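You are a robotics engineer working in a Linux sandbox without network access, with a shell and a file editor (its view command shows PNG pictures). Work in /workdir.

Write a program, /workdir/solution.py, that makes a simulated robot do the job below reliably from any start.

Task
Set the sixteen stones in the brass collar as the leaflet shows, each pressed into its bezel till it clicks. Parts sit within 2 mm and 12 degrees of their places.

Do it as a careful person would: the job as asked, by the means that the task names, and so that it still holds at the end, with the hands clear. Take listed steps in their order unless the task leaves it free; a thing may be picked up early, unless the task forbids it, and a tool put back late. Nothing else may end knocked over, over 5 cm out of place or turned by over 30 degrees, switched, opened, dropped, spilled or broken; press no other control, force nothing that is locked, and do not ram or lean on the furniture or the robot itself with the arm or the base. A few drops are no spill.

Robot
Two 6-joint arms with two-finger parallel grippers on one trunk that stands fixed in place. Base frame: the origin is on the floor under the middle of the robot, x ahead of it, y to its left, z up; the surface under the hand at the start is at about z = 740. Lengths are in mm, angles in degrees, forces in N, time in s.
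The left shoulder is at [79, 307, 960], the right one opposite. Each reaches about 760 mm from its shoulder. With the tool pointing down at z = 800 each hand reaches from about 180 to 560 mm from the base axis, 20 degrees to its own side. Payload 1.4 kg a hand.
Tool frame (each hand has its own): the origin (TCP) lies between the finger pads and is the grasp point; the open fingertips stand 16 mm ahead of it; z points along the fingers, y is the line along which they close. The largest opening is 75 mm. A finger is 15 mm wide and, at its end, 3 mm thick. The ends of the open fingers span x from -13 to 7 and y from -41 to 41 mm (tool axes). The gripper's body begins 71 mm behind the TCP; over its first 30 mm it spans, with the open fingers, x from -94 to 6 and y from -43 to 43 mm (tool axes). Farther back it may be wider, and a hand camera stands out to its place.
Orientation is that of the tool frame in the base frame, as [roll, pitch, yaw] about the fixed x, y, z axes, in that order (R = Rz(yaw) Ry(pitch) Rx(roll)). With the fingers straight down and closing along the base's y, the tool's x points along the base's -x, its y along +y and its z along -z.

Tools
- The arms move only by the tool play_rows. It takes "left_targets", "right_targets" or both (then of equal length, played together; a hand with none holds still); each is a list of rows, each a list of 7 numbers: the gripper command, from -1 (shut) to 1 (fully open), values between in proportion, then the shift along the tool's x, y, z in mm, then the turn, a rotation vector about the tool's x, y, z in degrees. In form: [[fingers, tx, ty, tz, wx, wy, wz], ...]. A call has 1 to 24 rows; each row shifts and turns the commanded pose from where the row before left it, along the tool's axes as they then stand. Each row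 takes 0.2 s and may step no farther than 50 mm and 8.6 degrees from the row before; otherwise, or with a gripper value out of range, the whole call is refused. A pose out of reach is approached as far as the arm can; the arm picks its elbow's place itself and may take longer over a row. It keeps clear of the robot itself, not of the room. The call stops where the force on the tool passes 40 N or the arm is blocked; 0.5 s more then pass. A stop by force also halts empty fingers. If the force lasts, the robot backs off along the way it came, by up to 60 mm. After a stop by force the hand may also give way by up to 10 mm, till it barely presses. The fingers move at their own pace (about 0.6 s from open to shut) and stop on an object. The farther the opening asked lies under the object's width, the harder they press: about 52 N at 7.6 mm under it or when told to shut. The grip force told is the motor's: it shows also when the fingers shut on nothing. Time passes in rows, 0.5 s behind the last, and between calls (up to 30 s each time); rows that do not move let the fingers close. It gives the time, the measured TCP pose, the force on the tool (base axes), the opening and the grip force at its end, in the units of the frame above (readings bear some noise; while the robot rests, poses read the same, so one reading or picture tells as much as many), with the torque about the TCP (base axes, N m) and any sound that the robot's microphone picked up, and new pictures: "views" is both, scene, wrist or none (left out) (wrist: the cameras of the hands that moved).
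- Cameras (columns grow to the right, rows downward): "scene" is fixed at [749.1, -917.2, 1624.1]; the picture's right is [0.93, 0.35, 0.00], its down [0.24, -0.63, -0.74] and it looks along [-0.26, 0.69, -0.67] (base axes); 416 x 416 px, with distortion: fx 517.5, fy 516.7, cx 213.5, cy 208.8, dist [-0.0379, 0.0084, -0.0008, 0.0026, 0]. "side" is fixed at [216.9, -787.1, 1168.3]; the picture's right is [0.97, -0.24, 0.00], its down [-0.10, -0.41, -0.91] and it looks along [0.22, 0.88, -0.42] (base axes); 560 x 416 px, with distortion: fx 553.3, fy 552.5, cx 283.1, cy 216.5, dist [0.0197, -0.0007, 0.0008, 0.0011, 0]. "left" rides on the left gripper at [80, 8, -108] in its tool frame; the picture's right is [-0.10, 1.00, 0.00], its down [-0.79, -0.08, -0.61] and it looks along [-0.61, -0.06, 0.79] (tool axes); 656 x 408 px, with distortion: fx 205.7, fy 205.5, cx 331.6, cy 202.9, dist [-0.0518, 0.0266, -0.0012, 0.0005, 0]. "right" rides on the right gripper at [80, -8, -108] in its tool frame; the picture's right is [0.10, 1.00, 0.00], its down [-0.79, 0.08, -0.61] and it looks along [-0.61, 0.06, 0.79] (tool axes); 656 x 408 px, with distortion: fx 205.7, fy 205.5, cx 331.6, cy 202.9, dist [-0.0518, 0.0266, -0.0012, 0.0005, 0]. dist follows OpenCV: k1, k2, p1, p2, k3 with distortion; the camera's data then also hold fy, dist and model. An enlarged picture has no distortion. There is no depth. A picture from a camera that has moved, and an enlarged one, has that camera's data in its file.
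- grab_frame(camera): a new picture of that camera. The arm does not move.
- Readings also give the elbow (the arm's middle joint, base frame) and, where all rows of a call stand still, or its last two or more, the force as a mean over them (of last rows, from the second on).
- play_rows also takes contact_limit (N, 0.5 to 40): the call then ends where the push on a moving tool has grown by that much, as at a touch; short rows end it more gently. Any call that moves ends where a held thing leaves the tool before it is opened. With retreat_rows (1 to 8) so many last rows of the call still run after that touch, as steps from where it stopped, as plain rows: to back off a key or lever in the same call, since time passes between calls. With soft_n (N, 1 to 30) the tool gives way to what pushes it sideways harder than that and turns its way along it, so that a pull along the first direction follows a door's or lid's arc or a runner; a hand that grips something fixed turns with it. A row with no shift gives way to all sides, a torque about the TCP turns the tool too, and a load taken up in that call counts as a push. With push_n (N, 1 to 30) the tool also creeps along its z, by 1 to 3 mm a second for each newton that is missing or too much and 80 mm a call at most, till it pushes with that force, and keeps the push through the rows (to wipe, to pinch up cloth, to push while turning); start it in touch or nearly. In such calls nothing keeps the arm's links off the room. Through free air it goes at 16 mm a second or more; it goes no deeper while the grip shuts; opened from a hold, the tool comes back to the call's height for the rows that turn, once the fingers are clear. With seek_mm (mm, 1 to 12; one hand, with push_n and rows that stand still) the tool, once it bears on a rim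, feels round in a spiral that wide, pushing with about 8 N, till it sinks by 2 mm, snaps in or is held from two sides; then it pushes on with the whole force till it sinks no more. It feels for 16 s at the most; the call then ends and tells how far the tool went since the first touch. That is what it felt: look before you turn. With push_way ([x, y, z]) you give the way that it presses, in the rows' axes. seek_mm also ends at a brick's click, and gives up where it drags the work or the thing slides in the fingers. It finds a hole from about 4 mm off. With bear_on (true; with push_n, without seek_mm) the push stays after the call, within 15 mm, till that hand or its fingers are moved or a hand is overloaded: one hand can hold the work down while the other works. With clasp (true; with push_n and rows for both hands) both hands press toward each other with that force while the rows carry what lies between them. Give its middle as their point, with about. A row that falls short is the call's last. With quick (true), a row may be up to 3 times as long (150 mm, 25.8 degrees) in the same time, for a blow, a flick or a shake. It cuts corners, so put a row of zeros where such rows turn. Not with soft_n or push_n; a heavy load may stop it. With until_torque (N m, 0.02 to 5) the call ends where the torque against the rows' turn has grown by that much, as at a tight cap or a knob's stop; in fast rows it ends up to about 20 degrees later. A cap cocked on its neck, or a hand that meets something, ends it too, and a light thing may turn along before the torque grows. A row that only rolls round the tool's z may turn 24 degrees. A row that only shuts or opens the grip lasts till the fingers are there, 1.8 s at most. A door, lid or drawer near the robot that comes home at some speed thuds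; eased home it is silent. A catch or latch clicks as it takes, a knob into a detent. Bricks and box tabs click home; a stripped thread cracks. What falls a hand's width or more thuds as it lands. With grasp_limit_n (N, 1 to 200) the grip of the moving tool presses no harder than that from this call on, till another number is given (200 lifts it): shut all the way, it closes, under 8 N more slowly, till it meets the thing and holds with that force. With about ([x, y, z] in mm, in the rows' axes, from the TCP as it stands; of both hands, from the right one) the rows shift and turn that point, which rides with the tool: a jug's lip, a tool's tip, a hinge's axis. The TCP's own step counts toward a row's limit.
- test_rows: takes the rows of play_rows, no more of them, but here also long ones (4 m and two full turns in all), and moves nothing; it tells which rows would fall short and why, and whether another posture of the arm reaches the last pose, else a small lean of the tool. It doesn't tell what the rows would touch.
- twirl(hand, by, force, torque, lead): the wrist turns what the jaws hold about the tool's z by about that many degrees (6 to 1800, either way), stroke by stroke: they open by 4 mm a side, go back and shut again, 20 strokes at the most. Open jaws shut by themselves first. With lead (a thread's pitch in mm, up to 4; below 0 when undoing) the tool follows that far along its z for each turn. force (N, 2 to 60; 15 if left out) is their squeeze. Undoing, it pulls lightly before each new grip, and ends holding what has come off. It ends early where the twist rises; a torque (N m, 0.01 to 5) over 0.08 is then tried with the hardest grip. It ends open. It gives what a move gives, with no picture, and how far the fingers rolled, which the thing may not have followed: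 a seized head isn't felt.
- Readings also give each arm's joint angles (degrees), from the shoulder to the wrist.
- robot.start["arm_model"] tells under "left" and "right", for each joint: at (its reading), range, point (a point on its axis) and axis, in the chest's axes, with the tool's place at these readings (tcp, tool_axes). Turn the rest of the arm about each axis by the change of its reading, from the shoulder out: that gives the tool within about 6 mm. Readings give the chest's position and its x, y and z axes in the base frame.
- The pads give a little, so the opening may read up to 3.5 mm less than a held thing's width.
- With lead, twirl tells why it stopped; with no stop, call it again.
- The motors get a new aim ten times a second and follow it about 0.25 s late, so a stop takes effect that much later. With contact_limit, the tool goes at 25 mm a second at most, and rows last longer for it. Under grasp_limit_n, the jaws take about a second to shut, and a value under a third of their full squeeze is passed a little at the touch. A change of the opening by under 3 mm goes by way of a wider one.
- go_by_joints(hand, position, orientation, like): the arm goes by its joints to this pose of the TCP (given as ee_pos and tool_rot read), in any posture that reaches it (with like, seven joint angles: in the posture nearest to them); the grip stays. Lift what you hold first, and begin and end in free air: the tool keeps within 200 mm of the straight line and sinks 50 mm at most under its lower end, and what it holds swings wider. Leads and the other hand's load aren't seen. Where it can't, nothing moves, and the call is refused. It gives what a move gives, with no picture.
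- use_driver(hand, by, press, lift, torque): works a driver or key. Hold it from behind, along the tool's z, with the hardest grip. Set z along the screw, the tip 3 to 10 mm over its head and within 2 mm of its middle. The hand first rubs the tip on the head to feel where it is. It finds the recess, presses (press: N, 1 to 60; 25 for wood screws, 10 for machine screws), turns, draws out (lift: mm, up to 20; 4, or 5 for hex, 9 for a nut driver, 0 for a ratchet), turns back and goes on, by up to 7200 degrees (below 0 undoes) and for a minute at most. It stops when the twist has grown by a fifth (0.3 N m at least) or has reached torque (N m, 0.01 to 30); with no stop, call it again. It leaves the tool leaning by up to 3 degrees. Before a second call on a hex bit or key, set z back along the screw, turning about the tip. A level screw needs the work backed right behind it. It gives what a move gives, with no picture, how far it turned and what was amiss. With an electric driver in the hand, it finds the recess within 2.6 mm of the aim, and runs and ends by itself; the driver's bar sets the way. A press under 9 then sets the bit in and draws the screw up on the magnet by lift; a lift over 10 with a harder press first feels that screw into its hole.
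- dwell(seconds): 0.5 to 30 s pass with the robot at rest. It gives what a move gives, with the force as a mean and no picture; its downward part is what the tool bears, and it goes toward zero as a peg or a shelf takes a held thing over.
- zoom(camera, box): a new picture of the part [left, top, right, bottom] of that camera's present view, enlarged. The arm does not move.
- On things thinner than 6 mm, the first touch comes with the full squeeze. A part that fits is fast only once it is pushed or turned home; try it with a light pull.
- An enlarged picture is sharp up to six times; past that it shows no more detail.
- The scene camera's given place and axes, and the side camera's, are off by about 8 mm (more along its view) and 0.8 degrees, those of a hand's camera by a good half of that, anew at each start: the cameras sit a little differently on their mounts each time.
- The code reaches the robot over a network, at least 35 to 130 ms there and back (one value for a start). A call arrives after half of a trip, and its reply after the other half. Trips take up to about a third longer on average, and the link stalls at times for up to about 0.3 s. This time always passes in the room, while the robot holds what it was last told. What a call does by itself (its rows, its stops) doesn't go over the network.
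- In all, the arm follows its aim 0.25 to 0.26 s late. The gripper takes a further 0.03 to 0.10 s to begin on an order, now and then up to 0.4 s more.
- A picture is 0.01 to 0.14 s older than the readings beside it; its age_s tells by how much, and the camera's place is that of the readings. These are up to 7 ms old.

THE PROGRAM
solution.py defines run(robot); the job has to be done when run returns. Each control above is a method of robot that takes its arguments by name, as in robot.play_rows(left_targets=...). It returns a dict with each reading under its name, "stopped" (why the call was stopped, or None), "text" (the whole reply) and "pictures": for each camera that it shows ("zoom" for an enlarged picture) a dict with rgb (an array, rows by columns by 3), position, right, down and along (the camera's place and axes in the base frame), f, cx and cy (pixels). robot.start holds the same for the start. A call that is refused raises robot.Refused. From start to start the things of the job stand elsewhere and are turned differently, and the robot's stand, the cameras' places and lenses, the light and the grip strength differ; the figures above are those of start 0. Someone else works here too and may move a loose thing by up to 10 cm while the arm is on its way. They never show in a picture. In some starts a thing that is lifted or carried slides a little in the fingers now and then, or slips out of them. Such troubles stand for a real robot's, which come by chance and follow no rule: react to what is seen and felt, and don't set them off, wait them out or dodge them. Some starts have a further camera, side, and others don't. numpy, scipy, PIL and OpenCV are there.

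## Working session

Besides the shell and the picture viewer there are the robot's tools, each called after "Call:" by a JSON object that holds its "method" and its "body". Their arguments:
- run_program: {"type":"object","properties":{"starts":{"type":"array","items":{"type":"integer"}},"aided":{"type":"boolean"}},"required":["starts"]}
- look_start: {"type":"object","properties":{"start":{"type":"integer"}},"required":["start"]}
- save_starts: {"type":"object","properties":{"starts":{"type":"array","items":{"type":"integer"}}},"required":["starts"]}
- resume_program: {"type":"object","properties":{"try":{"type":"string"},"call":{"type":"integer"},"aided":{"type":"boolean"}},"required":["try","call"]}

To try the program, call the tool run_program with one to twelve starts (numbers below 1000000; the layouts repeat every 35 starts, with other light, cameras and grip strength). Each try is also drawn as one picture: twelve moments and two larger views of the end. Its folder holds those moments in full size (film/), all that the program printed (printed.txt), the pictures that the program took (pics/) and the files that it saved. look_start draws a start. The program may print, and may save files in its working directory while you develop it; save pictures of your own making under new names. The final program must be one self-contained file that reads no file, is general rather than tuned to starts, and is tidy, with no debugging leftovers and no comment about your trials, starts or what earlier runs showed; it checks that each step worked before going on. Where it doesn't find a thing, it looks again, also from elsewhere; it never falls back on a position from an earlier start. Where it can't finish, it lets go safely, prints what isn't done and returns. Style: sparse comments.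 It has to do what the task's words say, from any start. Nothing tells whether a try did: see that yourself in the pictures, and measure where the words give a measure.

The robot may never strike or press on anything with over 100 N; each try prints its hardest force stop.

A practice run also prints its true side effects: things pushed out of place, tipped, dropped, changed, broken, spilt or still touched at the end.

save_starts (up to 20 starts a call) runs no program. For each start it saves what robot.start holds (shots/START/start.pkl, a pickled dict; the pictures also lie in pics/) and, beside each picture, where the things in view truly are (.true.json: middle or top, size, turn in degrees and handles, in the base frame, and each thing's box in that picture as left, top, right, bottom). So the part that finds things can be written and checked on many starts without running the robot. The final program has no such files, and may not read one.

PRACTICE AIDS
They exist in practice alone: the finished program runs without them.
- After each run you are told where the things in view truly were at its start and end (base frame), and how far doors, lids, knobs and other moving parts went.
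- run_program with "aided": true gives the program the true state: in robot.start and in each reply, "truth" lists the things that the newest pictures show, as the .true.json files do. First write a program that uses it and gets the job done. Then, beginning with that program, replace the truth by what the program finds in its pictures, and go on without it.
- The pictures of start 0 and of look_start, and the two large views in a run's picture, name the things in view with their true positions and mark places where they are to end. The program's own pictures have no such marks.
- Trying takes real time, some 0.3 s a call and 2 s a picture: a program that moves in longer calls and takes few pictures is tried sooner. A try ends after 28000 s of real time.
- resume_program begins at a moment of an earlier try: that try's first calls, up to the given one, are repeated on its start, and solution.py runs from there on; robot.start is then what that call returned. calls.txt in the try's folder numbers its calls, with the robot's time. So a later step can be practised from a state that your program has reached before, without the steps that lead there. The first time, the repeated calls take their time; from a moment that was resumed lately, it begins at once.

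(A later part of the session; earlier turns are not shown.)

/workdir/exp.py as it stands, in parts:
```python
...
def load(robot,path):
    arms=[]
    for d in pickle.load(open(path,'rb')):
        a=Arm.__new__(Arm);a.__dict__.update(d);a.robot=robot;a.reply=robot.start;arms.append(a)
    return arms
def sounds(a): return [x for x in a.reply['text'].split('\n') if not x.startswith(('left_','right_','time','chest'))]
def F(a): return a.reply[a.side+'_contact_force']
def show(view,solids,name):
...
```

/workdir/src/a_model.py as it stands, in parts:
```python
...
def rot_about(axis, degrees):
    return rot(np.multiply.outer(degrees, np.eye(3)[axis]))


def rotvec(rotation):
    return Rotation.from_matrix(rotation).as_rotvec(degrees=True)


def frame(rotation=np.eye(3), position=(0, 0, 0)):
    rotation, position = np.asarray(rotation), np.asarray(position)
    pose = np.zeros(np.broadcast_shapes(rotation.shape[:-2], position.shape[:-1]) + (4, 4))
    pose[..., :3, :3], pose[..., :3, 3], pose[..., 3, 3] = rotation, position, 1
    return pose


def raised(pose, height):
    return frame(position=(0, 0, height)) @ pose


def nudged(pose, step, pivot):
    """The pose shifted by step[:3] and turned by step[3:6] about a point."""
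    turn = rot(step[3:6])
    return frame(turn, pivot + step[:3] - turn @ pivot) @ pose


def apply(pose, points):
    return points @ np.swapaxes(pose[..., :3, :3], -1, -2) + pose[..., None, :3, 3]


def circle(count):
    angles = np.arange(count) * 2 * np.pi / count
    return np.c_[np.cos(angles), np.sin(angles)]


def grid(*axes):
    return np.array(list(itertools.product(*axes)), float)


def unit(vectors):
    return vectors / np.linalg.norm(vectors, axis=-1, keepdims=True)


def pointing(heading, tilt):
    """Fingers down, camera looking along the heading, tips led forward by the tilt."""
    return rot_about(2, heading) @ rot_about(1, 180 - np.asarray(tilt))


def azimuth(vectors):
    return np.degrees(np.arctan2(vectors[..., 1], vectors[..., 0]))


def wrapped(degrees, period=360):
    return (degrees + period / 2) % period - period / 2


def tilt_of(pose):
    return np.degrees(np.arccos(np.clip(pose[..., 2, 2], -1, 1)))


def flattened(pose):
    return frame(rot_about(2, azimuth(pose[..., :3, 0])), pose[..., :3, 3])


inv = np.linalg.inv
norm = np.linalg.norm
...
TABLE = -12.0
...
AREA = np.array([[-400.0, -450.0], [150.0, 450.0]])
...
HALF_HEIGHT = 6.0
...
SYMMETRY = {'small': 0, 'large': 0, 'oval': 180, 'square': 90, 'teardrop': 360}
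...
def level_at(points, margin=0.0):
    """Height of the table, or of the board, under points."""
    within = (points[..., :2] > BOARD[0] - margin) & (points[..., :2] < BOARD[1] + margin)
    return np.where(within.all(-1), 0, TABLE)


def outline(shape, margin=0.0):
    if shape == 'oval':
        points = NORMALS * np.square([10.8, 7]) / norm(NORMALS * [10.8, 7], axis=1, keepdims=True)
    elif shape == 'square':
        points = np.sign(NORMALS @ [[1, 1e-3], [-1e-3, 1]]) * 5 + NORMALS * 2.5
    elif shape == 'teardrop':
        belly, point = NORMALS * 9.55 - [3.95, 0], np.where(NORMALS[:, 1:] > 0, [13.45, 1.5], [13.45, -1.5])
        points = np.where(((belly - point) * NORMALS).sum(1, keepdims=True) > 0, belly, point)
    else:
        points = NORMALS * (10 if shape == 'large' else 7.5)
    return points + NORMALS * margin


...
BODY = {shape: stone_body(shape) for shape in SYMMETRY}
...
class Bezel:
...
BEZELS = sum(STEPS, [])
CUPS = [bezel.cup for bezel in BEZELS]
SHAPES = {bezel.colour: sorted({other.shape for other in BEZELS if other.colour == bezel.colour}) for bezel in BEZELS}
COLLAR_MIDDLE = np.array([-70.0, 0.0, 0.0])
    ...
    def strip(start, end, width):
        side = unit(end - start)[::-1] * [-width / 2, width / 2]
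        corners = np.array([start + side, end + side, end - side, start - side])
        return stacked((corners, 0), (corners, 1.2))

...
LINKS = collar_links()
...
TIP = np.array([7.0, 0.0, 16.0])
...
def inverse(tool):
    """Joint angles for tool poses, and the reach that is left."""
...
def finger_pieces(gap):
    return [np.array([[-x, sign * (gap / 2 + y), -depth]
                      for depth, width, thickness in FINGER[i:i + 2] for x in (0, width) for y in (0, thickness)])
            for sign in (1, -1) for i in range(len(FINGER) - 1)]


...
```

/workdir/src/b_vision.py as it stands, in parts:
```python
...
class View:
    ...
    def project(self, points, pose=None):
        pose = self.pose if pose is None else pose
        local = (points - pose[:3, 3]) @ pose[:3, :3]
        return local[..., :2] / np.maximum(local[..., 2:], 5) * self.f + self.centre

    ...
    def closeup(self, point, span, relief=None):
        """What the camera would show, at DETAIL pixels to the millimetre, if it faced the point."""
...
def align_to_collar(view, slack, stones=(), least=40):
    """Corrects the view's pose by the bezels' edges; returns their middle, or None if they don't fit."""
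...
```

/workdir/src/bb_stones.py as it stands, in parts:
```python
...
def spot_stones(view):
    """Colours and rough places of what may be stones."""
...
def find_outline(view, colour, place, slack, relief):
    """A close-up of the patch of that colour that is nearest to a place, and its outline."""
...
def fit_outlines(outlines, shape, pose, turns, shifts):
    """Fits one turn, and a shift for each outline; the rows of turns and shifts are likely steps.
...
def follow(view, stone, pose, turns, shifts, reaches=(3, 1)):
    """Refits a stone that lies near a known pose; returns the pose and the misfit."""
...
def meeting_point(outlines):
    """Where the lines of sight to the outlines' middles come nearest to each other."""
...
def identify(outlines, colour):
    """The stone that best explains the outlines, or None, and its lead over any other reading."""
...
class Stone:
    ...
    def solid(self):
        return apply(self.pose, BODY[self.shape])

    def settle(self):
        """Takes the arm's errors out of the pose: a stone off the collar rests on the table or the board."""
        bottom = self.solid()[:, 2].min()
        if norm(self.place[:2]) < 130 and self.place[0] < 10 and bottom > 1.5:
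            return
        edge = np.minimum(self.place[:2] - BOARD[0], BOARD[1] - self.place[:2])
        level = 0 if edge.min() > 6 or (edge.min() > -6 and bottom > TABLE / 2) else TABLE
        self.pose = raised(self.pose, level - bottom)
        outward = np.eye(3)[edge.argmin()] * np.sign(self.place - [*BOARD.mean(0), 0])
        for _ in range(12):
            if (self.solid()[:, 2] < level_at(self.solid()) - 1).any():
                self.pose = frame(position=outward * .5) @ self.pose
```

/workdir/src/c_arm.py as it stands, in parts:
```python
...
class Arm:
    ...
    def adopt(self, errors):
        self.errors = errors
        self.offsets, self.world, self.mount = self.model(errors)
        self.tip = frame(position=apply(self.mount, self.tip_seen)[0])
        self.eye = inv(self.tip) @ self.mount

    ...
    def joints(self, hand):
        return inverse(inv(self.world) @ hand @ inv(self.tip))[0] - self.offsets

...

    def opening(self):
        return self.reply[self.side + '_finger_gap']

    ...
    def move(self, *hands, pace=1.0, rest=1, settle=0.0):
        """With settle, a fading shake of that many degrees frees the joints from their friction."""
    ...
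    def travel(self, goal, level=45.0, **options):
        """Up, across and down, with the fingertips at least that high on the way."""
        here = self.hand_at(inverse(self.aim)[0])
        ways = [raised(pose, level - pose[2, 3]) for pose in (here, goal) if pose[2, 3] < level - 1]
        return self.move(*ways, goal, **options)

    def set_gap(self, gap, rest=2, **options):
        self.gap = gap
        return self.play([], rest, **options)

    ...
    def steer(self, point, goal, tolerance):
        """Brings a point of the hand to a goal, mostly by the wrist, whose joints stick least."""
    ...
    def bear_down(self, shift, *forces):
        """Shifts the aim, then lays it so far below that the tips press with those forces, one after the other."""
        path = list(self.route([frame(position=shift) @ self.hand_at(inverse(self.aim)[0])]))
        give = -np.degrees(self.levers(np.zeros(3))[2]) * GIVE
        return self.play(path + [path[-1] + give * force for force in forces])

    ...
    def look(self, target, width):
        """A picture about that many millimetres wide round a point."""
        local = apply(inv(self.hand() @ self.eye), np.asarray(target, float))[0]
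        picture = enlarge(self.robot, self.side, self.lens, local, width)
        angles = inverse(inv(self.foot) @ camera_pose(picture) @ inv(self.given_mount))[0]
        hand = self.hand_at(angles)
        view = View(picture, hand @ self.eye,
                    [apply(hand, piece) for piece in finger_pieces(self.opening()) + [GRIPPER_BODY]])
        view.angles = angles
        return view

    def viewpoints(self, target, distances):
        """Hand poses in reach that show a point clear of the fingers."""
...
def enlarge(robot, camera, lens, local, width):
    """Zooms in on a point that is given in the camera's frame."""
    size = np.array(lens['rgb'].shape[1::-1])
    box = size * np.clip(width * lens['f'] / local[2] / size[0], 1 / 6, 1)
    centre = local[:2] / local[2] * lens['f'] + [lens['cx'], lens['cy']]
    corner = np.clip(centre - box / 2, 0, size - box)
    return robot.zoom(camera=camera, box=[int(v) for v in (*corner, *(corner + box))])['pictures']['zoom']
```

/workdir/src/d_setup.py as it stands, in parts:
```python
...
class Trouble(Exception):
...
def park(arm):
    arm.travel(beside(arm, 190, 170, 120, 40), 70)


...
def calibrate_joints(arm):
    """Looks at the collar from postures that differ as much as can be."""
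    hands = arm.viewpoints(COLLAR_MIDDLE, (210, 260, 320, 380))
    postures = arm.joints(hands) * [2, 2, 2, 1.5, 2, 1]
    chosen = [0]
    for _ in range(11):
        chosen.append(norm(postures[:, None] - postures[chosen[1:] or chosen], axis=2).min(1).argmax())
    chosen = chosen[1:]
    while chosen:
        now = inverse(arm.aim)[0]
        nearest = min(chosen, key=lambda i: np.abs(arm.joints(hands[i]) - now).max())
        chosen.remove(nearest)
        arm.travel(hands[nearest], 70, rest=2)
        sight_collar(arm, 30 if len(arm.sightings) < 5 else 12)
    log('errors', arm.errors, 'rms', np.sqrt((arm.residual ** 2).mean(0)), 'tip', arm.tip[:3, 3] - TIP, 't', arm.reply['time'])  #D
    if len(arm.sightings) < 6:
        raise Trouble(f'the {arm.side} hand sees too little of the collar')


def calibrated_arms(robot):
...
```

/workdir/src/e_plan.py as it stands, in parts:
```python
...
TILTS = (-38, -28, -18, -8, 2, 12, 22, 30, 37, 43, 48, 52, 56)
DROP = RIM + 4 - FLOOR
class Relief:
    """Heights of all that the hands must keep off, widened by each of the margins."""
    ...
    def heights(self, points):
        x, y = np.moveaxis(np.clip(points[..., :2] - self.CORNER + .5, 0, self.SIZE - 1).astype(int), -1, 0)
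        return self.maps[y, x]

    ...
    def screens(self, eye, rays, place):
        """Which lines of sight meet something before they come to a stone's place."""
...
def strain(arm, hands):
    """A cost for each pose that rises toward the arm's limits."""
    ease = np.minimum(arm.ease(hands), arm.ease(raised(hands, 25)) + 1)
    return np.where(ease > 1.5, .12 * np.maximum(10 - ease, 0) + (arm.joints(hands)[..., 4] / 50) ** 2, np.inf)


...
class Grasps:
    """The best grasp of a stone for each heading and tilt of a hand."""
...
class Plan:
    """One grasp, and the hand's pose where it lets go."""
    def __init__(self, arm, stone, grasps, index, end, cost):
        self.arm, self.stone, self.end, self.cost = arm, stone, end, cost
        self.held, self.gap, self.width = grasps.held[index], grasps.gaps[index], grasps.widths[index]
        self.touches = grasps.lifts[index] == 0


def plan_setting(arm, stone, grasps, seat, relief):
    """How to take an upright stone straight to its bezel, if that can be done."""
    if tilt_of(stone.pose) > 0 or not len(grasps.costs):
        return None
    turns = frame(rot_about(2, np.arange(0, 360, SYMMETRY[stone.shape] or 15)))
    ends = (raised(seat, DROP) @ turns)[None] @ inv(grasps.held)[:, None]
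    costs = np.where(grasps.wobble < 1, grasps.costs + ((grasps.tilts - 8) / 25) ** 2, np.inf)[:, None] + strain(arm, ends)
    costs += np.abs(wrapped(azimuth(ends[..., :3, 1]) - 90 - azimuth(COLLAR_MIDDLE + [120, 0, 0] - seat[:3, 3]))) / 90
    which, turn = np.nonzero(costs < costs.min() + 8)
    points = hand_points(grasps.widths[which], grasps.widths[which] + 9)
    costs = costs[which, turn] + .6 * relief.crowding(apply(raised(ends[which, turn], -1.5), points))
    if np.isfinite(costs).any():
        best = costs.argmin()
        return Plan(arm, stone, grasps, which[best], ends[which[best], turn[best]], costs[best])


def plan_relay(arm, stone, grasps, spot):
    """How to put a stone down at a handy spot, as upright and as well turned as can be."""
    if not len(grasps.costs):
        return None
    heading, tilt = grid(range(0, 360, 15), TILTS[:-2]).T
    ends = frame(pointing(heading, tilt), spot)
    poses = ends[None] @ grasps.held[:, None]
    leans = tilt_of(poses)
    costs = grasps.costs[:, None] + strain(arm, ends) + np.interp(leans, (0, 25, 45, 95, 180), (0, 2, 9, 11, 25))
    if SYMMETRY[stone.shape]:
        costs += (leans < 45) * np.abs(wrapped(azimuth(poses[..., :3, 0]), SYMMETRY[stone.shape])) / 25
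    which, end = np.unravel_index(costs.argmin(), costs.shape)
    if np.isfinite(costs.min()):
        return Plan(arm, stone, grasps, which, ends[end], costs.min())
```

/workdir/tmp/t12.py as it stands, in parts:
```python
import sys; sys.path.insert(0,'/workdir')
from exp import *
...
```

```bash
cd /workdir; cat > src/f_job.py <<'E'


# ---------------------------------------------------------------- the job

CARRY = 38.0
YAW = np.array([[0, 0, 8.0]])
ANY_SHIFT = np.eye(3) * 4


class Mishap(Exception):
    """A stone isn't where, or as, it was thought to be."""


def on_collar(place):
    return norm(place[:2]) < 130 and place[0] < 10


def framed(eyes, target, spots, width):
    """Which spots each camera pose shows well in a picture round the target, and how steeply."""
    local = apply(inv(eyes), np.vstack([target, spots]))
    flat = local[..., :2] / np.maximum(local[..., 2:], 1)
    middle, flat = flat[:, :1], flat[:, 1:]
    inside = (abs(flat - middle) < width / local[:, :1, 2:] * [.46, .28]) & (abs(flat) < [1.45, .9])
    past_fingers = (flat[..., 1] < -.18) | (abs(flat[..., 0]) > .25 + flat[..., 1])
    steepness = unit(eyes[:, None, :3, 3] - spots)[..., 2]
    return steepness * (inside.all(-1) & past_fingers & (steepness > .65))


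def sweep(arm, spots, width):
    """Views that together show the spots from above."""
    arm.gap = 0
    while len(spots):
        target = spots[norm(spots - spots[0], axis=1) < width / 2].mean(0)
        hands = arm.viewpoints(target, np.array([.55, .7, .9]) * width)
        shown = framed(hands @ arm.eye, target, spots, width)
        if shown.any():
            best = (shown.sum(1) + 30 * (shown[:, 0] > 0) - .1 * arm.distance(hands) + 99 * shown.any(1)).argmax()
            arm.travel(hands[best], 70, rest=2)
            yield arm.look(target, width)
            spots = spots[1:][shown[best, 1:] == 0]
        else:
            spots = spots[1:]


class Job:
    def __init__(self, arms):
        self.arms, self.busy = arms, None
        self.loose, self.filled, self.collar = [], [], np.eye(4)

    def use(self, arm):
        if self.busy not in (None, arm):
            park(self.busy)
        self.busy = arm

    def seated(self):
        return [apply(bezel.seat, BODY[bezel.shape]) for bezel in self.filled]

    def relief(self, without=None):
        return Relief([apply(self.collar, solid) for solid in CUPS + LINKS + self.seated()]
                      + [stone.solid() for stone in self.loose if stone is not without])

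    # -- finding stones

    def lacking(self, colour, shape):
        def count(things):
            return sum((thing.colour, thing.shape) == (colour, shape) for thing in things)

        return count(BEZELS) - count(self.filled) - count(self.loose)

    def wanted(self):
        return {colour for colour, shapes in SHAPES.items() for shape in shapes if self.lacking(colour, shape) > 0}

    def known(self, colour, place, within):
        places = [stone.place for stone in self.loose if stone.colour == colour]
        places += [(self.collar @ bezel.seat)[:3, 3] for bezel in self.filled if bezel.colour == colour]
        return any(norm((other - place)[:2]) < within for other in places)

    def inspect(self, arm, colour, place):
        """Looks at a place from several sides, till it is plain what lies there and how."""
        self.use(arm)
        relief, outlines, stone, blanks = self.relief(), [], None, 0
        arm.gap, hands = 0, arm.viewpoints(place, (150, 190, 250, 320))
        eyes = (hands @ arm.eye)[:, :3, 3]
        rays = unit(place - eyes)
        costs = norm(place - eyes, axis=1) / 80 + 2 * relief.screens(eyes, unit(place - [0, 0, 9] - eyes), place)
        for slope in (.65, .55, .42, .42, .7)[:len(hands)]:
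            best = (costs + 6 * np.abs(rays[:, 2] + slope) + arm.distance(hands) / 150).argmin()
            costs += 8 * np.maximum(rays @ rays[best] - .5, 0)
            arm.travel(hands[best], rest=2)
            seen = find_outline(arm.look(place, 100), colour, place, 15 if len(outlines) > 1 else 22, relief)
            blanks += seen is None
            if blanks == 2:
                break
            if seen is None:
                continue
            draw(seen[0], [], seen[1])  #D
            outlines.append(seen)
            place = meeting_point(outlines)
            if self.known(colour, place, 9):
                return None
            if len(outlines) > 1:
                stone, lead = identify(outlines, colour)
                if lead > .35:
                    break
        if stone:
            report('found', stone, arm, len(outlines), round(lead, 2))  #D
            stone.settle()
            self.loose.append(stone)
        else:  #D
            log('nothing', colour, place, len(outlines))  #D
        return stone

    def search(self, near=None):
        """Looks for the stones that are missing, first round a place, then everywhere, and ever more closely."""
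        spots = grid(np.arange(*AREA[:, 0], 20), np.arange(*AREA[:, 1], 20), [0])
        spots = spots[(level_at(spots) == 0) | (self.relief().heights(spots)[:, 0] < 0)]
        spots = spots[spots[:, 0] > self.arms[0].world[0, 3] + 130]
        rounds = [(spots, width) for width in (420, 330, 260)]
        if near is not None:
            rounds = [(spots[norm(spots - near, axis=1) < radius], width) for radius, width in ((55, 300), (135, 360))] + rounds
        for number, (spots, width) in enumerate(rounds):
            log('search', number, self.wanted(), 't', self.arms[0].reply['time'])  #D
            self.loose = [stone for stone in self.loose if self.lacking(stone.colour, stone.shape) >= 0]
            distances = np.array([norm(spots - arm.world[:3, 3], axis=1) for arm in self.arms])
            for arm, own in sorted(zip(self.arms, distances == distances.min(0)), key=lambda pair: -pair[1].sum()):
                if own.any() and self.wanted():
                    self.use(arm)
                    hints = [hint for view in sweep(arm, spots[own], width) for hint in spot_stones(view)]
                    self.follow_up(arm, [hint for hint in hints if number or self.filled or not on_collar(hint[1])],
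                                   spots[own])
            if not self.wanted():
                return

    def follow_up(self, arm, hints, spots):
        hints = [(colour, place) for colour, place in hints if norm(spots - place, axis=1).min() < 30]
        while hints := [hint for hint in hints if hint[0] in self.wanted() and not self.known(*hint, 15)]:
            colour, first = min(hints, key=lambda hint: norm(hint[1] - arm.hand()[:3, 3]) + 999 * on_collar(hint[1]))
            same = [hint[0] == colour and norm(hint[1] - first) < 12 for hint in hints]
            self.inspect(arm, colour, np.mean([hint[1] for hint in itertools.compress(hints, same)], 0))
            hints = [hint for hint, done in zip(hints, same) if not done]

    def find_again(self, arm, stone):
        self.loose.remove(stone)
        found = self.inspect(arm, stone.colour, stone.place)
        if found is None:
            self.search(stone.place)
        elif norm(found.place - stone.place) < 15:
            found.failed_grasps = stone.failed_grasps

    # -- handling them

    def take(self, plan):
        """Picks a stone up; returns its pose in the hand."""
        arm, stone, tips = plan.arm, plan.stone, np.zeros(3)
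        hover = np.ptp(stone.solid()[:, 2]) + 10
        arm.gap = plan.gap
        arm.travel(raised(stone.pose @ inv(plan.held), hover), settle=.6)
        seen = find_outline(arm.look(stone.place, 90), stone.colour, stone.place, 14, self.relief(stone))
        if seen is None:
            raise Mishap('it is gone')
        pose, (misfit,) = fit_outlines([seen], stone.shape, stone.pose, YAW, ANY_SHIFT)
        draw(seen[0], [apply(pose, BODY[stone.shape])], seen[1])  #D
        log('  hover', pose[:3, 3] - stone.place, round(azimuth(pose[:3, 0]) - azimuth(stone.pose[:3, 0]), 1), round(misfit, 3))  #D
        if misfit > .19:
            stone.failed_grasps.append(arm.hand()[:3, :3])
            raise Mishap('it lies otherwise')
        grasp = pose @ inv(plan.held)
        aim = grasp[:3, 3] + [0, 0, hover]
        arm.move(raised(grasp, hover), settle=.4)
        for _ in range(3):
            arm.steer(tips, aim, .8)
            arm.bear_down([0, 0, grasp[2, 3] - arm.hand()[2, 3]], *((1, 2, 3) if plan.touches else ()))
            error = apply(inv(frame(rot_about(2, azimuth(grasp[:3, 1]) - 90), grasp[:3, 3])), arm.hand()[:3, 3])[0]
            log('  touch', error, force(arm))  #D
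            if (np.abs(error) < (2, 2, 4)).all():
                break
            aim[:2] -= np.clip((arm.hand() - grasp)[:2, 3], -3, 3) * .7
            arm.move(raised(grasp, hover), settle=.4)
        else:
            stone.failed_grasps.append(grasp[:3, :3])
            raise Mishap('the fingers are in the way of something')
        arm.set_gap(0, 5)
        if abs(arm.opening() + 1.5 - plan.width) > 2.5 + plan.wobble:
            log('  gap', arm.opening(), plan.width)  #D
            stone.failed_grasps.append(grasp[:3, :3])
            raise Mishap('it is not between the fingers')
        hand = arm.hand()
        if plan.touches:
            lowest = apply(hand, np.vstack(finger_pieces(plan.width)))[:, 2].min()
            pose = raised(pose, lowest - apply(pose, BODY[stone.shape])[:, 2].min())
        held = inv(hand) @ pose
        held[1, 3] = plan.held[1, 3]
        view = arm.look(pose[:3, 3], 90)
        fitted, misfit = follow(view, stone, view.hand @ held, YAW, np.diag([3, 3, .1 if plan.touches else 3]))
        free = follow(view, stone, fitted, YAW, ANY_SHIFT)[0]  #D
        log('  shut', arm.opening(), round(plan.width, 1), 'moved', (fitted - view.hand @ held)[:3, 3], 'held', (inv(view.hand) @ fitted - plan.held)[:3, 3], round(misfit, 3), 'free', (free - fitted)[:3, 3])  #D
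        arm.move(raised(hand, CARRY - hand[2, 3]), pace=.6)
        return inv(view.hand) @ fitted if misfit < .19 else held

    def check_hold(self, plan):
        if plan.arm.opening() < 5:
            raise Mishap('it has slipped out')

    def let_go(self, plan):
        plan.arm.set_gap(plan.width + 9, 3)
        plan.arm.move(raised(plan.arm.hand(), 16), pace=.6)

    def put_down(self, plan, held, end):
        arm, stone = plan.arm, plan.stone
        points = np.vstack([apply(held, BODY[stone.shape]), *finger_pieces(plan.width)])
        end = raised(end, level_at(end[:3, 3]) - apply(end, points)[:, 2].min())
        arm.travel(raised(end, 12), CARRY, settle=.4)
        self.check_hold(plan)
        arm.bear_down([0, 0, end[2, 3] - arm.hand()[2, 3]], 1, 2)
        stone.pose, stone.failed_grasps = arm.hand() @ held, []
        self.let_go(plan)
        self.find_again(arm, stone)

    def sight_collar(self, view, solid):
        """The collar's pose as this view shows it, or None."""
        pose, local = view.pose, inv(self.collar)
        view.pose = local @ pose
        others = [apply(local, other) for other in [solid] + [stone.solid() for stone in self.loose if on_collar(stone.place)]]
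        found = align_to_collar(view, 6, self.seated() + others)
        collar, view.pose = pose @ inv(view.pose), pose
        return None if found is None else collar

    def line_up(self, plan, held, bezel):
        """Brings the held stone just over its bezel; returns the seat's pose, or None if that can't be done."""
        arm, stone, first = plan.arm, plan.stone, held
        arm.travel(raised(plan.end @ plan.held @ inv(held), 4), CARRY, settle=.8)
        for attempt in range(7):
            self.check_hold(plan)
            seat = self.collar @ bezel.seat
            view = arm.look(seat[:3, 3] + .15 * (COLLAR_MIDDLE - seat[:3, 3]), 190)
            pose = view.hand @ held
            ray = unit(pose[:3, 3] - view.pose[:3, 3])
            across = np.array([view.hand[:3, 1], 2 * np.cross(ray, view.hand[:3, 1])])
            pose, misfit = follow(view, stone, pose, YAW / 2, across)
            free = follow(view, stone, pose, YAW / 2, ANY_SHIFT)[0]  #D
            held = inv(view.hand) @ pose
            collar = self.sight_collar(view, apply(pose, BODY[stone.shape]))
            draw(view, [apply(collar if collar is not None else self.collar, cup) for cup in CUPS], big=True)  #D
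            log('  over', (held - first)[:3, 3], round(misfit, 3), 'free', round((free - pose)[:3, 3] @ ray, 2), getattr(view, 'quality', None))  #D
            if misfit > .19 or norm((held - first)[:3, 3]) > 1.5 or collar is None:
                return None
            seat = collar @ bezel.seat
            goal = seat[:3, 3] + [0, 0, DROP]
            error = goal - pose[:3, 3]
            twist = wrapped(azimuth(seat[:3, 0]) - azimuth(pose[:3, 0]), SYMMETRY[stone.shape] or 1e-6)
            log('    err', error, round(twist, 1), 'fix', (seat - bezel.seat)[:3, 3], rotvec(collar[:3, :3]))  #D
            if norm(error[:2]) < .4 + .08 * attempt and abs(error[2]) < 2.2 and abs(twist) < 2 + .3 * attempt:
                self.collar = flattened(collar)
                self.collar[:3, 3] += (seat - self.collar @ bezel.seat)[:3, 3]
                self.collar[2, 3] = 0
                stone.pose = pose
                report('  drop', stone, arm)  #D
                return seat
            if abs(twist) > 1.5:
                arm.move(nudged(view.hand, np.r_[error[:2], max(error[2] + 2, 0), 0, 0, twist], pose[:3, 3]), settle=.5)
            arm.steer(held[:3, 3], goal, .35)

    def press(self, arm, seat):
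        """Presses with the shut fingertips; tells whether the stone has clicked."""
        hand = arm.hand()
        tilt = np.degrees(np.arcsin(hand[2, 0])) * -1
        point = np.array([-np.interp(tilt, (-20, 0, 20, 40), (10, 6, 3, 1.5)), 0, 0])
        top = seat[:3, 3] + [0, 0, HALF_HEIGHT]
        arm.set_gap(0, 3)
        arm.move(frame(hand[:3, :3], top + [0, 0, 9] - hand[:3, :3] @ point), settle=.4)
        arm.steer(point, top + [0, 0, 9], 1)
        clicks = arm.clicks
        arm.bear_down([0, 0, -9], 2, 4, 6, 8)
        for _ in range(3):
            log('  press', apply(arm.hand(), point)[0] - top, force(arm), arm.clicks - clicks)  #D
            if arm.clicks == clicks:
                arm.bear_down([0, 0, 0], 2, 4, 6)
        arm.bear_down([0, 0, 0], -4, -8)
        arm.move(frame(hand[:3, :3], top + [0, 0, 25] - hand[:3, :3] @ point))

    # -- the order of things

    def staging_spot(self, arm, relief):
        handy = arm.world[:3, 3] + arm.world[:3, :3] @ [270, -225 * arm.sign, 0]
        spots = handy * [1, 1, 0] + grid(range(-40, 41, 10), range(-120, 121, 10), [TABLE])
        around = np.vstack([np.c_[circle(24) * radius, np.zeros(24)] for radius in range(0, 70, 8)])
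        taken = relief.heights(spots[:, None] + around)[..., -1] > TABLE
        room = np.where(taken, norm(around, axis=1), 70).min(1)
        return spots[(.2 * np.abs(norm((spots - arm.world[:3, 3])[:, :2], axis=1) - 350) + .03 * norm(spots - handy, axis=1) - room).argmin()]

    def plan(self, bezel):
        settings, relays = [], []
        for stone in self.loose:
            if (stone.colour, stone.shape) == (bezel.colour, bezel.shape):
                relief = self.relief(stone)
                for arm in self.arms:
                    grasps = Grasps(arm, stone, relief)
                    settings.append(plan_setting(arm, stone, grasps, self.collar @ bezel.seat, relief))
                    relays.append(plan_relay(arm, stone, grasps, self.staging_spot(arm, relief)))
        for plans in (settings, relays):
            if any(plans):
                return min(filter(None, plans), key=lambda plan: plan.cost), plans is settings
        raise Trouble(f'no hand can get at a {bezel.name}')

    def carry_out(self, plan, direct, bezel):
        arm, stone = plan.arm, plan.stone
        held = self.take(plan)
        if not direct:
            return self.put_down(plan, held, plan.end)
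        clicks = arm.clicks
        seat = self.line_up(plan, held, bezel)
        if seat is None:
            spot = self.staging_spot(arm, self.relief(stone))
            return self.put_down(plan, held, plan_put_down(arm, held[None], stone.shape, spot)[1][0])
        self.let_go(plan)
        stone.pose = seat
        peek(self, arm, stone)  #D
        self.press(arm, seat)
        if arm.clicks == clicks:
            raise Mishap('it has not clicked')
        self.loose.remove(stone)
        self.filled.append(bezel)

    def set_stone(self, bezel):
        for _ in range(14):
            if not any((stone.colour, stone.shape) == (bezel.colour, bezel.shape) for stone in self.loose):
                self.search()
            plan, direct = self.plan(bezel)
            log('PLAN', bezel.name, plan.arm.side, 'direct' if direct else 'relay', describe(plan), 't', max(arm.reply['time'] for arm in self.arms))  #D
            self.use(plan.arm)
            try:
                self.carry_out(plan, direct, bezel)
            except Mishap as mishap:
                log('MISHAP', mishap)  #D
                self.let_go(plan)
                self.find_again(plan.arm, plan.stone)
            if bezel in self.filled:
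                return
        raise Trouble(f'the {bezel.name} will not go in')
E
python - <<'E'
s=open('/workdir/src/e_plan.py').read()
a=s.index("def plan_relay")
s=s[:a]+'''def plan_put_down(arm, held, shape, spot):
    """For each hold, the cost and the hand's pose that leave a stone most upright and best turned at a spot."""
    ends = frame(pointing(*grid(range(0, 360, 15), TILTS[:-2]).T), spot)
    poses = ends[None] @ held[:, None]
    leans = tilt_of(poses)
    costs = strain(arm, ends) + np.interp(leans, (0, 25, 45, 95, 180), (0, 2, 9, 11, 25))
    costs += (leans < 45) * np.abs(wrapped(azimuth(poses[..., :3, 0]), SYMMETRY[shape] or 1e-6)) / 25
    return costs.min(1), ends[costs.argmin(1)]


def plan_relay(arm, stone, grasps, spot):
    """How to move a stone to a handy spot, where it can be grasped anew."""
    if not len(grasps.costs):
        return None
    costs, ends = plan_put_down(arm, grasps.held, stone.shape, spot)
    best = (costs + grasps.costs).argmin()
    return Plan(arm, stone, grasps, best, ends[best], costs[best] + grasps.costs[best])
'''
s=s.replace("self.touches = grasps.lifts[index] == 0","self.touches, self.wobble = grasps.lifts[index] == 0, grasps.wobble[index]")
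open('/workdir/src/e_plan.py','w').write(s)
s=open('/workdir/src/c_arm.py').read()
s=s.replace("        view.angles = angles\n","        view.angles, view.hand = angles, hand\n")
s=s.replace('''    def opening(self):''','''    def distance(self, hands):
        return np.abs(self.joints(hands) - inverse(self.aim)[0]).max(-1)

    def opening(self):''')
open('/workdir/src/c_arm.py','w').write(s)
s=open('/workdir/src/d_setup.py').read()
s=s.replace('''        now = inverse(arm.aim)[0]
        nearest = min(chosen, key=lambda i: np.abs(arm.joints(hands[i]) - now).max())
''','''        nearest = chosen[arm.distance(hands[chosen]).argmin()]
''')
open('/workdir/src/d_setup.py','w').write(s)
s=open('/workdir/src/bb_stones.py').read()
s=s.replace("if norm(self.place[:2]) < 130 and self.place[0] < 10 and bottom > 1.5:","if on_collar(self.place) and bottom > 1.5:")
open('/workdir/src/bb_stones.py','w').write(s)
s=open('/workdir/src/f_job.py').read()
blk='''def on_collar(place):
    return norm(place[:2]) < 130 and place[0] < 10


'''
s=s.replace(blk,'');open('/workdir/src/f_job.py','w').write(s)
s=open('/workdir/src/a_model.py').read()
s=s.replace("def outline(shape",blk+"def outline(shape");open('/workdir/src/a_model.py','w').write(s)
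E
cat > dev.py <<'E'
import sys,glob,os,pickle,time
import numpy as np
np.set_printoptions(suppress=True,precision=1,linewidth=220,legacy='1.25')
_log=[None];VERBOSE=False;TRUTH={};_n=[0];OFFLINE=os.getcwd().startswith('/workdir') and 'runs' not in os.getcwd() and os.environ.get('OFF')
def log(*a):
    if OFFLINE: print(*a);return
    if _log[0] is None or _log[0].closed: _log[0]=open('log.txt','a')
    print(*a,f'#{_n[0]}' if a and str(a[0]).startswith(('PLAN','MISHAP','found','nothing')) else '',file=_log[0],flush=True)
def hear(arm):
    h=[x for x in arm.reply['text'].split('\n') if x.startswith('heard')]
    if h: log('   ',*h)
def note(r):
    if r.get('truth'): TRUTH['last']=r['truth']
def force(arm): return np.array(arm.reply[arm.side+'_contact_force'])
def draw(view,solids,edges=(),big=False):
    if OFFLINE: return
    im=np.ascontiguousarray(view.rgb[...,::-1]).copy()
    for X in solids: cv2.polylines(im,[np.round(cv2.convexHull(view.project(X).astype(np.float32))*8).astype(np.int32)],True,(0,255,0),1,cv2.LINE_AA,3)
    for q in edges: cv2.circle(im,np.round(q*8).astype(int),6,(255,0,255),-1,cv2.LINE_AA,3)
    _n[0]+=1;cv2.imwrite(f'd{_n[0]:04d}{"b" if big else ""}.jpg',im if big else im[34:-34,34:-34],[1,88])
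def origin(arm):
    W=(arm.foot@inv(arm.world))[:3,3];return np.array([round((W[0]-586)/50)*50+586,round((W[1]-6)/50)*50+6,752])
def report(tag,stone,arm,*more):
    T=[t for t in TRUTH.get('last',[]) if 'stone' in t['name']];o=()
    if T:
        t=min(T,key=lambda t:norm(np.array(t['centre'])-origin(arm)-stone.place));d=stone.place-(np.array(t['centre'])-origin(arm))
        ok=t['name'].split()[0]==stone.shape and t['name'].split()[-2]==stone.colour and abs(t['tilt']-tilt_of(stone.pose))<12
        o=('| d',d,'yaw',round(wrapped(azimuth(stone.pose[:3,0])-t['yaw'],SYMMETRY[stone.shape] or 1e-6),1),'' if ok else f"WRONG {t['name']} {t['tilt']}")
    log(tag,stone.shape,stone.colour,stone.place.round(),'t%d'%tilt_of(stone.pose),*more,*o)
def describe(plan):
    g=plan.stone.pose@inv(plan.held);f=lambda H:(round(azimuth(H[:3,1])-90),round(-np.degrees(np.arcsin(H[2,0]))))
    return f"{plan.stone.place.round()} {f(g)}->{f(plan.end)} held {plan.held[:3,3]} gap {plan.gap:.0f} cost {plan.cost:.1f} tilt {tilt_of(plan.stone.pose):.0f}->{tilt_of(plan.end@plan.held):.0f}"
def peek(job,arm,stone):
    v=arm.look(stone.place,100);draw(v.closeup(stone.place,44),[]);report('  lies',stone,arm,[t['tilt'] for t in TRUTH.get('last',[]) if norm(np.array(t['centre'])-origin(arm)-stone.place)<12])
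def save(job,name):
    pickle.dump((job.loose,[BEZELS.index(b) for b in job.filled],job.collar,[{k:v for k,v in a.__dict__.items() if k not in('robot','reply')} for a in job.arms],job.busy and job.arms.index(job.busy),_n[0]),open(name,'wb'))
def load_arms(robot,D):
    arms=[]
    for d in D:
        a=Arm.__new__(Arm);a.clicks=0;a.__dict__.update(d);a.robot=robot;a.reply=robot.start;arms.append(a)
    return arms
def restore(robot,path):
    loose,filled,collar,D,busy,_n[0]=pickle.load(open(path,'rb'));job=Job(load_arms(robot,D))
    job.loose,job.filled,job.collar,job.busy=loose,[BEZELS[i] for i in filled],collar,None if busy is None else job.arms[busy];return job
for _f in sorted(glob.glob('/workdir/src/*.py')): exec(compile(open(_f).read(),_f,'exec'))
E
python - <<'E'
s=open('/workdir/src/c_arm.py').read()
s=s.replace("    return robot.zoom(camera=camera, box=[int(v) for v in (*corner, *(corner + box))])['pictures']['zoom']","    reply = robot.zoom(camera=camera, box=[int(v) for v in (*corner, *(corner + box))])\n    note(reply)  #D\n    return reply['pictures']['zoom']")
open('/workdir/src/c_arm.py','w').write(s)
E
cat > tmp/t13.py <<'E'
import os,sys,json; os.environ['OFF']='1'; sys.path.insert(0,'/workdir')
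from dev import *
C=pickle.load(open('/workdir/data/collars.pkl','rb'));rng=np.random.default_rng(0)
class R: start={}
def layout(n):
    T={}
    for f in glob.glob(f'/workdir/shots/{n}/pics/*.true.json'):
        d=json.load(open(f));d=[v for v in d.values() if isinstance(v,list) and v and isinstance(v[0],dict)][0] if isinstance(d,dict) else d
        for t in d:
            if 'stone' in t['name']: T[tuple(t['centre'])]=t
    arms=load_arms(R,pickle.load(open('/workdir/data/arms0.pkl','rb')));O=np.array([*C[n][:2],752])
    for a in arms: a.collar=frame(position=O);a.adopt(a.errors*0);a.tip=frame(position=TIP-[0,0,2.3])
    job=Job(arms)
    for t in T.values():
        w=t['name'].split();s=Stone(w[-2],w[0],frame(rot_about(2,t['yaw'])@rot_about(0,t['tilt']),np.array(t['centre'])-O));s.settle();job.loose.append(s)
    return job
def sim(n,verbose=False):
    job=layout(n);out=[];N=len(job.loose)
    for b in BEZELS:
        for k in range(6):
            try: plan,direct=job.plan(b)
            except Trouble:
                c=[s for s in job.loose if (s.shape,s.colour)==(b.shape,b.colour)];out.append(f'X({b.shape} {[s.place.round().tolist() for s in c]})' if c else '?');break
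            if verbose: print(b.name,plan.arm.side,direct,describe(plan))
            if direct: job.loose.remove(plan.stone);job.filled.append(b);out.append('r'*k+str(round(plan.cost)));break
            p=plan.end@plan.held;t=tilt_of(p);z=p[:3,2];goal=0 if t<40 else 90 if t<125 else 170
            ax=unit(np.cross([0,0,1],z)+1e-9);p=nudged(p,np.r_[0,0,0,ax*(goal-t)],p[:3,3]);s=Stone(b.colour,b.shape,p);s.settle();job.loose.remove(plan.stone);job.loose.append(s)
        else: out.append('LOOP '+b.name)
    print(n,N,*out,flush=True)
if __name__=='__main__':
    t0=time.time()
    for n in map(int,sys.argv[1:]): sim(n,len(sys.argv)==2)
    print(time.time()-t0)
E
python tmp/t13.py 4
```

```text
Traceback (most recent call last):
  File "/workdir/tmp/t13.py", line 32, in <module>
    for n in map(int,sys.argv[1:]): sim(n,len(sys.argv)==2)
                                    ~~~^^^^^^^^^^^^^^^^^^^^
  File "/workdir/tmp/t13.py", line 21, in sim
    try: plan,direct=job.plan(b)
                     ~~~~~~~~^^^
  File "/workdir/src/f_job.py", line 294, in plan
    settings.append(plan_setting(arm, stone, grasps, self.collar @ bezel.seat, relief))
                    ~~~~~~~~~~~~^^^^^^^^^^^^^^^^^^^^^^^^^^^^^^^^^^^^^^^^^^^^^^^^^^^^^^
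  File "/workdir/src/e_plan.py", line 109, in plan_setting
    costs = np.where(grasps.wobble < 1, grasps.costs + ((grasps.tilts - 8) / 25) ** 2, np.inf)[:, None] + strain(arm, ends)
                                                                                                          ~~~~~~^^^^^^^^^^^
  File "/workdir/src/e_plan.py", line 53, in strain
    ease = np.minimum(arm.ease(hands), arm.ease(raised(hands, 25)) + 1)
                      ~~~~~~~~^^^^^^^
  File "/workdir/src/c_arm.py", line 70, in ease
    angles, spare = inverse(inv(self.world) @ hand @ inv(self.tip))
                    ~~~~~~~^^^^^^^^^^^^^^^^^^^^^^^^^^^^^^^^^^^^^^^^
  File "/workdir/src/a_model.py", line 204, in inverse
    axes = rot_about(2, -base) @ tool[..., :3, :3]
           ~~~~~~~~~^^^^^^^^^^
  File "/workdir/src/a_model.py", line 23, in rot_about
    return rot(np.multiply.outer(degrees, np.eye(3)[axis]))
  File "/workdir/src/a_model.py", line 19, in rot
    return Rotation.from_rotvec(np.array(vector, float), degrees=True).as_matrix()
           ~~~~~~~~~~~~~~~~~~~~^^^^^^^^^^^^^^^^^^^^^^^^^^^^^^^^^^^^^^^
  File "scipy/spatial/transform/_rotation.pyx", line 1280, in scipy.spatial.transform._rotation.Rotation.from_rotvec
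ValueError: Expected `rot_vec` to have shape (3,) or (N, 3), got (147, 1, 3)
```

```bash
cd /workdir; python - <<'E'
s=open('src/a_model.py').read()
s=s.replace('''    return Rotation.from_rotvec(np.array(vector, float), degrees=True).as_matrix()
''','''    vector = np.array(vector, float)
    return Rotation.from_rotvec(vector.reshape(-1, 3), degrees=True).as_matrix().reshape(*vector.shape, 3)
''')
open('src/a_model.py','w').write(s)
E
python tmp/t13.py 4
```

```text
teardrop teal stone at 0 degrees right True [-278.   66.   -6.] (-250, 37)->(15, 37) held [-6.7 -1.  -2.5] gap 35 cost 3.7 tilt 0->0
large red stone at 0 degrees left True [-255. -224.   -6.] (-46, 30)->(-15, 30) held [-4.7  0.  -4.2] gap 36 cost 2.9 tilt 0->0
oval blue stone at 18 degrees left True [-324.  -92.   -6.] (16, 22)->(0, 22) held [-4.1 -0.  -4.8] gap 30 cost 2.1 tilt 0->0
oval blue stone at -18 degrees right False [-114. -269.    6.] (-2, 12)->(0, 12) held [-5.2 -0.  -5. ] gap 30 cost 1.4 tilt 0->0
oval blue stone at -18 degrees right False [-372. -111.   -6.] (0, 2)->(0, 2) held [-6.2  0.  -5.8] gap 30 cost 1.1 tilt 0->0
oval blue stone at -18 degrees left True [-370. -111.   -6.] (0, 30)->(0, 30) held [-4.7  0.  -4.2] gap 30 cost 2.8 tilt 0->0
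small white stone at 26 degrees left True [-71. 287.   6.] (3, 30)->(-15, 30) held [-4.7  0.  -4.2] gap 31 cost 2.3 tilt 0->0
small white stone at -26 degrees left False [ 27. 309.  -6.] (-15, 48)->(30, -38) held [-5.   0.1 -4. ] gap 23 cost 17.3 tilt 164->109
small white stone at -26 degrees right False [-371.    2.   -5.] (26, 48)->(-30, -38) held [-4.6  0.  -6.1] gap 31 cost 2.0 tilt 90->4
small white stone at -26 degrees right True [-370. -115.   -6.] (44, 43)->(15, 43) held [-4.1  0.  -4.4] gap 31 cost 3.4 tilt 0->0
large teal stone at 36 degrees left True [-150.  308.   -6.] (-257, 22)->(-15, 22) held [-4.1  0.  -4.8] gap 36 cost 2.3 tilt 0->0
large teal stone at -36 degrees right True [-159. -192.    6.] (25, 37)->(30, 37) held [-3.6  0.  -4.8] gap 36 cost 3.1 tilt 0->0
square blue stone at 52 degrees right False [-178. -333.   -6.] (23, 2)->(45, 2) held [-6.2  0.  -5.8] gap 35 cost 1.3 tilt 0->0
square blue stone at 52 degrees left True [-372. -107.   -6.] (-45, 37)->(-45, 37) held [-3.6 -0.  -4.8] gap 35 cost 3.3 tilt 0->0
square blue stone at -52 degrees right False [-181. -293.   -4.] (-77, -38)->(0, 48) held [-4.3 -0.  -3.5] gap 23 cost 8.8 tilt 90->4
square blue stone at -52 degrees right True [-376. -111.   -6.] (45, 43)->(45, 43) held [-4.1 -0.  -4.4] gap 35 cost 4.0 tilt 0->0
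small teal stone at 72 degrees left True [ 46. 164.   6.] (-8, 48)->(-30, 48) held [-4.5  0.  -4. ] gap 31 cost 4.7 tilt 0->0
small teal stone at -72 degrees right False [ -61. -371.   -6.] (5, 22)->(45, 22) held [-4.1  0.  -4.8] gap 31 cost 1.4 tilt 0->0
small teal stone at -72 degrees right False [-375. -109.   -6.] (45, 2)->(45, 2) held [-6.2  0.  -5.8] gap 31 cost 1.2 tilt 0->0
small teal stone at -72 degrees right True [-372. -107.   -6.] (45, 43)->(45, 43) held [-4.1  0.  -4.4] gap 31 cost 3.6 tilt 0->0
oval orange stone at 54 degrees left True [-149.  140.    6.] (3, 30)->(0, 30) held [-4.7  0.  -4.2] gap 30 cost 2.8 tilt 0->0
oval orange stone at -54 degrees left False [-181.   86.   -6.] (8, 2)->(0, 2) held [-12.2   0.   -5.6] gap 30 cost 1.7 tilt 0->0
oval orange stone at -54 degrees right True [-364.   -1.   -6.] (0, 37)->(0, 37) held [-3.6  0.  -4.8] gap 30 cost 4.0 tilt 0->0
small red stone at 78 degrees left True [-257.   -1.   -6.] (-31, 43)->(-45, 43) held [-4.1 -0.  -4.4] gap 31 cost 3.8 tilt 0->0
small red stone at -78 degrees right True [-179.   36.   -6.] (2, 48)->(30, 48) held [-4.5  0.  -4. ] gap 31 cost 5.9 tilt 0->0
4 16 4 3 2 rr3 2 rr3 2 3 r3 r4 5 rr4 3 r4 4 6
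8.306689739227295
```

```bash
cd /workdir; sed -i 's/if tilt_of(stone.pose) > 0 or not len/if tilt_of(stone.pose) > 5 or not len/' src/e_plan.py; (python tmp/t13.py $(seq 0 17) > tmp/o1 &  python tmp/t13.py $(seq 18 34) > tmp/o2; wait); cat tmp/o1 tmp/o2 | cut -c1-200
```

```text
0 15 2 2 2 3 2 ? 3 4 2 2 2 2 2 2 2 2
1 16 rr1 3 3 4 1 1 1 3 2 4 3 4 2 3 2 3
2 16 2 2 2 2 2 3 3 2 2 2 2 3 2 2 2 2
3 16 3 3 3 rr2 1 2 1 2 2 2 1 3 2 2 2 r2
4 16 4 3 2 3 2 rr3 2 3 r3 r4 5 4 3 5 4 6
5 16 3 2 2 3 2 4 2 1 r2 2 2 1 3 6 2 5
6 16 1 3 3 2 1 2 3 2 r2 8 4 X(small [[44.0, 301.0, -6.0]]) 2 3 2 2
7 16 3 3 3 2 1 2 1 2 2 2 1 4 2 5 2 5
8 16 3 3 1 4 1 2 1 3 2 3 3 3 2 r2 2 4
9 16 r3 3 3 X(oval [[69.0, -148.0, 6.0]]) 3 5 3 X(large [[75.0, 149.0, 6.0]]) r4 r3 4 3 r4 rr3 5 r4
10 16 1 3 2 2 1 2 1 2 2 2 2 3 2 2 2 4
11 16 2 2 2 2 1 rr2 1 2 3 2 1 4 2 4 2 4
12 16 r1 3 1 2 1 2 1 2 2 2 1 2 2 3 2 4
13 16 4 2 2 3 2 rr2 2 3 r2 rr2 2 r2 3 2 2 2
14 16 2 3 3 3 1 2 1 3 3 2 2 2 3 3 2 2
15 16 1 3 3 2 1 3 1 2 r2 rr2 1 2 2 3 2 2
16 16 r2 2 2 2 2 4 2 2 r3 3 2 2 3 5 3 4
17 16 r1 1 4 3 1 2 1 1 r2 4 1 2 2 4 2 3
188.48953700065613
18 16 2 3 4 4 2 3 1 2 2 2 1 2 2 4 2 6
19 16 2 3 1 3 1 2 2 3 4 2 2 r2 2 7 2 5
20 16 5 4 3 4 2 5 2 r2 4 5 2 2 3 2 3 4
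21 16 3 3 2 4 2 3 2 2 r3 3 2 2 2 3 3 rr3
22 16 4 4 2 3 1 1 1 4 3 rr2 1 3 2 3 2 3
23 16 1 2 4 5 1 2 1 2 2 4 1 2 2 2 2 4
24 16 3 2 2 r2 2 5 3 rr2 3 3 2 3 4 r2 3 rr2
25 16 2 3 3 3 2 3 2 4 3 3 2 3 5 2 3 3
26 16 rr1 2 1 2 1 2 1 2 r2 2 1 2 7 2 2 2
27 16 2 3 3 6 1 3 1 r2 2 2 1 3 2 4 2 4
28 16 3 3 3 3 1 1 1 3 2 10 2 3 2 2 2 3
29 16 r1 2 3 2 1 2 1 r2 r2 5 1 2 4 4 2 4
30 16 4 5 2 2 1 2 2 r2 6 6 2 3 5 5 3 4
31 16 4 2 2 2 2 3 2 2 2 2 2 3 2 3 2 3
32 16 2 2 3 3 3 r2 2 r2 3 3 1 2 2 2 2 2
33 16 3 3 3 4 1 4 1 2 3 3 3 3 2 3 2 4
34 16 1 1 1 1 1 1 1 3 3 3 2 3 3 4 2 r3
176.69819355010986
```

```bash
cd /workdir; grep -h "^t " runs/022_start1/log.txt | head -1; awk 'NR<3' runs/022_start1/calls.txt | cut -c1-150; cat > callno.py <<'E'
import sys,re,glob
d=glob.glob('runs/'+sys.argv[1])[0];t=float(sys.argv[2])
L=[l for l in open(d+'/calls.txt') if re.search(r'(\d+\.\d+) s',l) and abs(float(re.search(r'(\d+\.\d+) s',l).group(1))-t)<float(sys.argv[3] if len(sys.argv)>3 else .6)]
print(d,*[l[:70].strip() for l in L],sep='\n')
E
python callno.py 022_start1 $(grep -h "^t " runs/022_start1/log.txt | head -1 | cut -d' ' -f2) 3
```

```text
t 132.7 [575.38 159.82 749.7 ] [579.57 164.91 749.61]
1 2.8 s play_rows
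2 5.8 s play_rows
runs/022_start1
68 132.7 s play_rows
```

```bash
cd /workdir; cat > mk.sh <<'E'
#!/bin/bash
# mk.sh fresh | arms N | job RUN K   [last bezel]
case $1 in
 fresh) I="job=Job(calibrated_arms(robot));save(job,'job_c.pkl');log('SAVE c',job.arms[1].reply['time']);job.search()"; E=${2:-16};;
 arms) I="job=Job(load_arms(robot,pickle.load(open('/workdir/data/arms$2.pkl','rb'))));job.search()"; E=${3:-16};;
 job) I="job=restore(robot,'/workdir/runs/$2/job_$3.pkl')"; E=${4:-16};;
esac
cat > solution.py <<F
import sys; sys.path.insert(0,'/workdir')
from dev import *
def run(robot):
    try:
        $I
        for i,bezel in enumerate(BEZELS[:$E]):
            if bezel in job.filled: continue
            save(job,f'job_{i}.pkl');log('SAVE',i,max(a.reply['time'] for a in job.arms))
            job.set_stone(bezel)
        for a in job.arms: park(a)
        log('DONE',a.reply['time'])
    except Exception:
        import traceback;log(traceback.format_exc())
F
E
chmod +x mk.sh; ./mk.sh arms 1 6
```

```text
(no output)
```

Call:
{"method": "resume_program", "body": {"try": "022_start1", "call": 68, "aided": true}}

```text
start 1: the program ran to its end; ended at 1233 s after 585 calls; force stops 0; side effects: collar stone is still touched; picture: runs/023_start1/film.png
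truly, at the start (base frame, mm): small round red stone middle [465.0, 492.0, 746.0], turned 71.0 degrees; square blue stone middle [402.0, 67.0, 746.0], turned 8.0 degrees; small round white stone middle [353.0, 435.0, 746.0], turned 25.0 degrees; large round red stone middle [532.0, -60.0, 758.0], turned 6.0 degrees; small round white stone middle [506.0, 508.0, 746.0], turned 58.0 degrees; square blue stone middle [308.0, 35.0, 746.0], turned 28.0 degrees; small round red stone middle [628.0, 351.0, 758.0], turned 34.0 degrees; small round teal stone middle [626.0, 408.0, 758.0], turned 110.0 degrees; oval orange stone middle [574.0, 354.0, 758.0], turned 41.0 degrees; large round teal stone middle [513.0, -124.0, 758.0], turned 14.0 degrees; oval blue stone middle [605.0, -29.0, 758.0], turned -88.0 degrees; teardrop teal stone middle [392.0, 409.0, 746.0], turned -177.0 degrees; oval blue stone middle [411.0, -174.0, 746.0], turned -84.0 degrees; large round teal stone middle [365.0, 367.0, 746.0], turned 168.0 degrees; oval orange stone middle [441.0, -60.0, 758.0], turned 57.0 degrees; small round teal stone middle [713.0, -153.0, 746.0], turned -22.0 degrees
truly, at the end (base frame, mm): small round red stone middle [465.0, 492.0, 746.0], turned 71.0 degrees; square blue stone middle [348.0, 132.0, 746.0], turned -11.0 degrees; small round white stone middle [353.0, 435.0, 746.0], turned 25.0 degrees; large round red stone middle [532.0, -60.0, 758.0], turned 6.0 degrees; small round white stone middle [506.0, 508.0, 746.0], turned 58.0 degrees; square blue stone middle [308.0, 35.0, 746.0], turned 28.0 degrees; small round red stone middle [628.0, 351.0, 758.0], turned 34.0 degrees; small round teal stone middle [626.0, 408.0, 758.0], turned 110.0 degrees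; oval orange stone middle [574.0, 354.0, 758.0], turned 41.0 degrees; large round teal stone middle [513.0, -124.0, 758.0], turned 14.0 degrees; oval blue stone middle [605.0, -29.0, 758.0], turned -88.0 degrees; teardrop teal stone middle [329.0, -76.0, 748.0], turned 82.0 degrees; oval blue stone middle [411.0, -174.0, 746.0], turned -84.0 degrees; large round teal stone middle [365.0, 367.0, 746.0], turned 168.0 degrees; oval orange stone middle [441.0, -60.0, 758.0], turned 57.0 degrees; small round teal stone middle [713.0, -153.0, 746.0], turned -22.0 degrees
```

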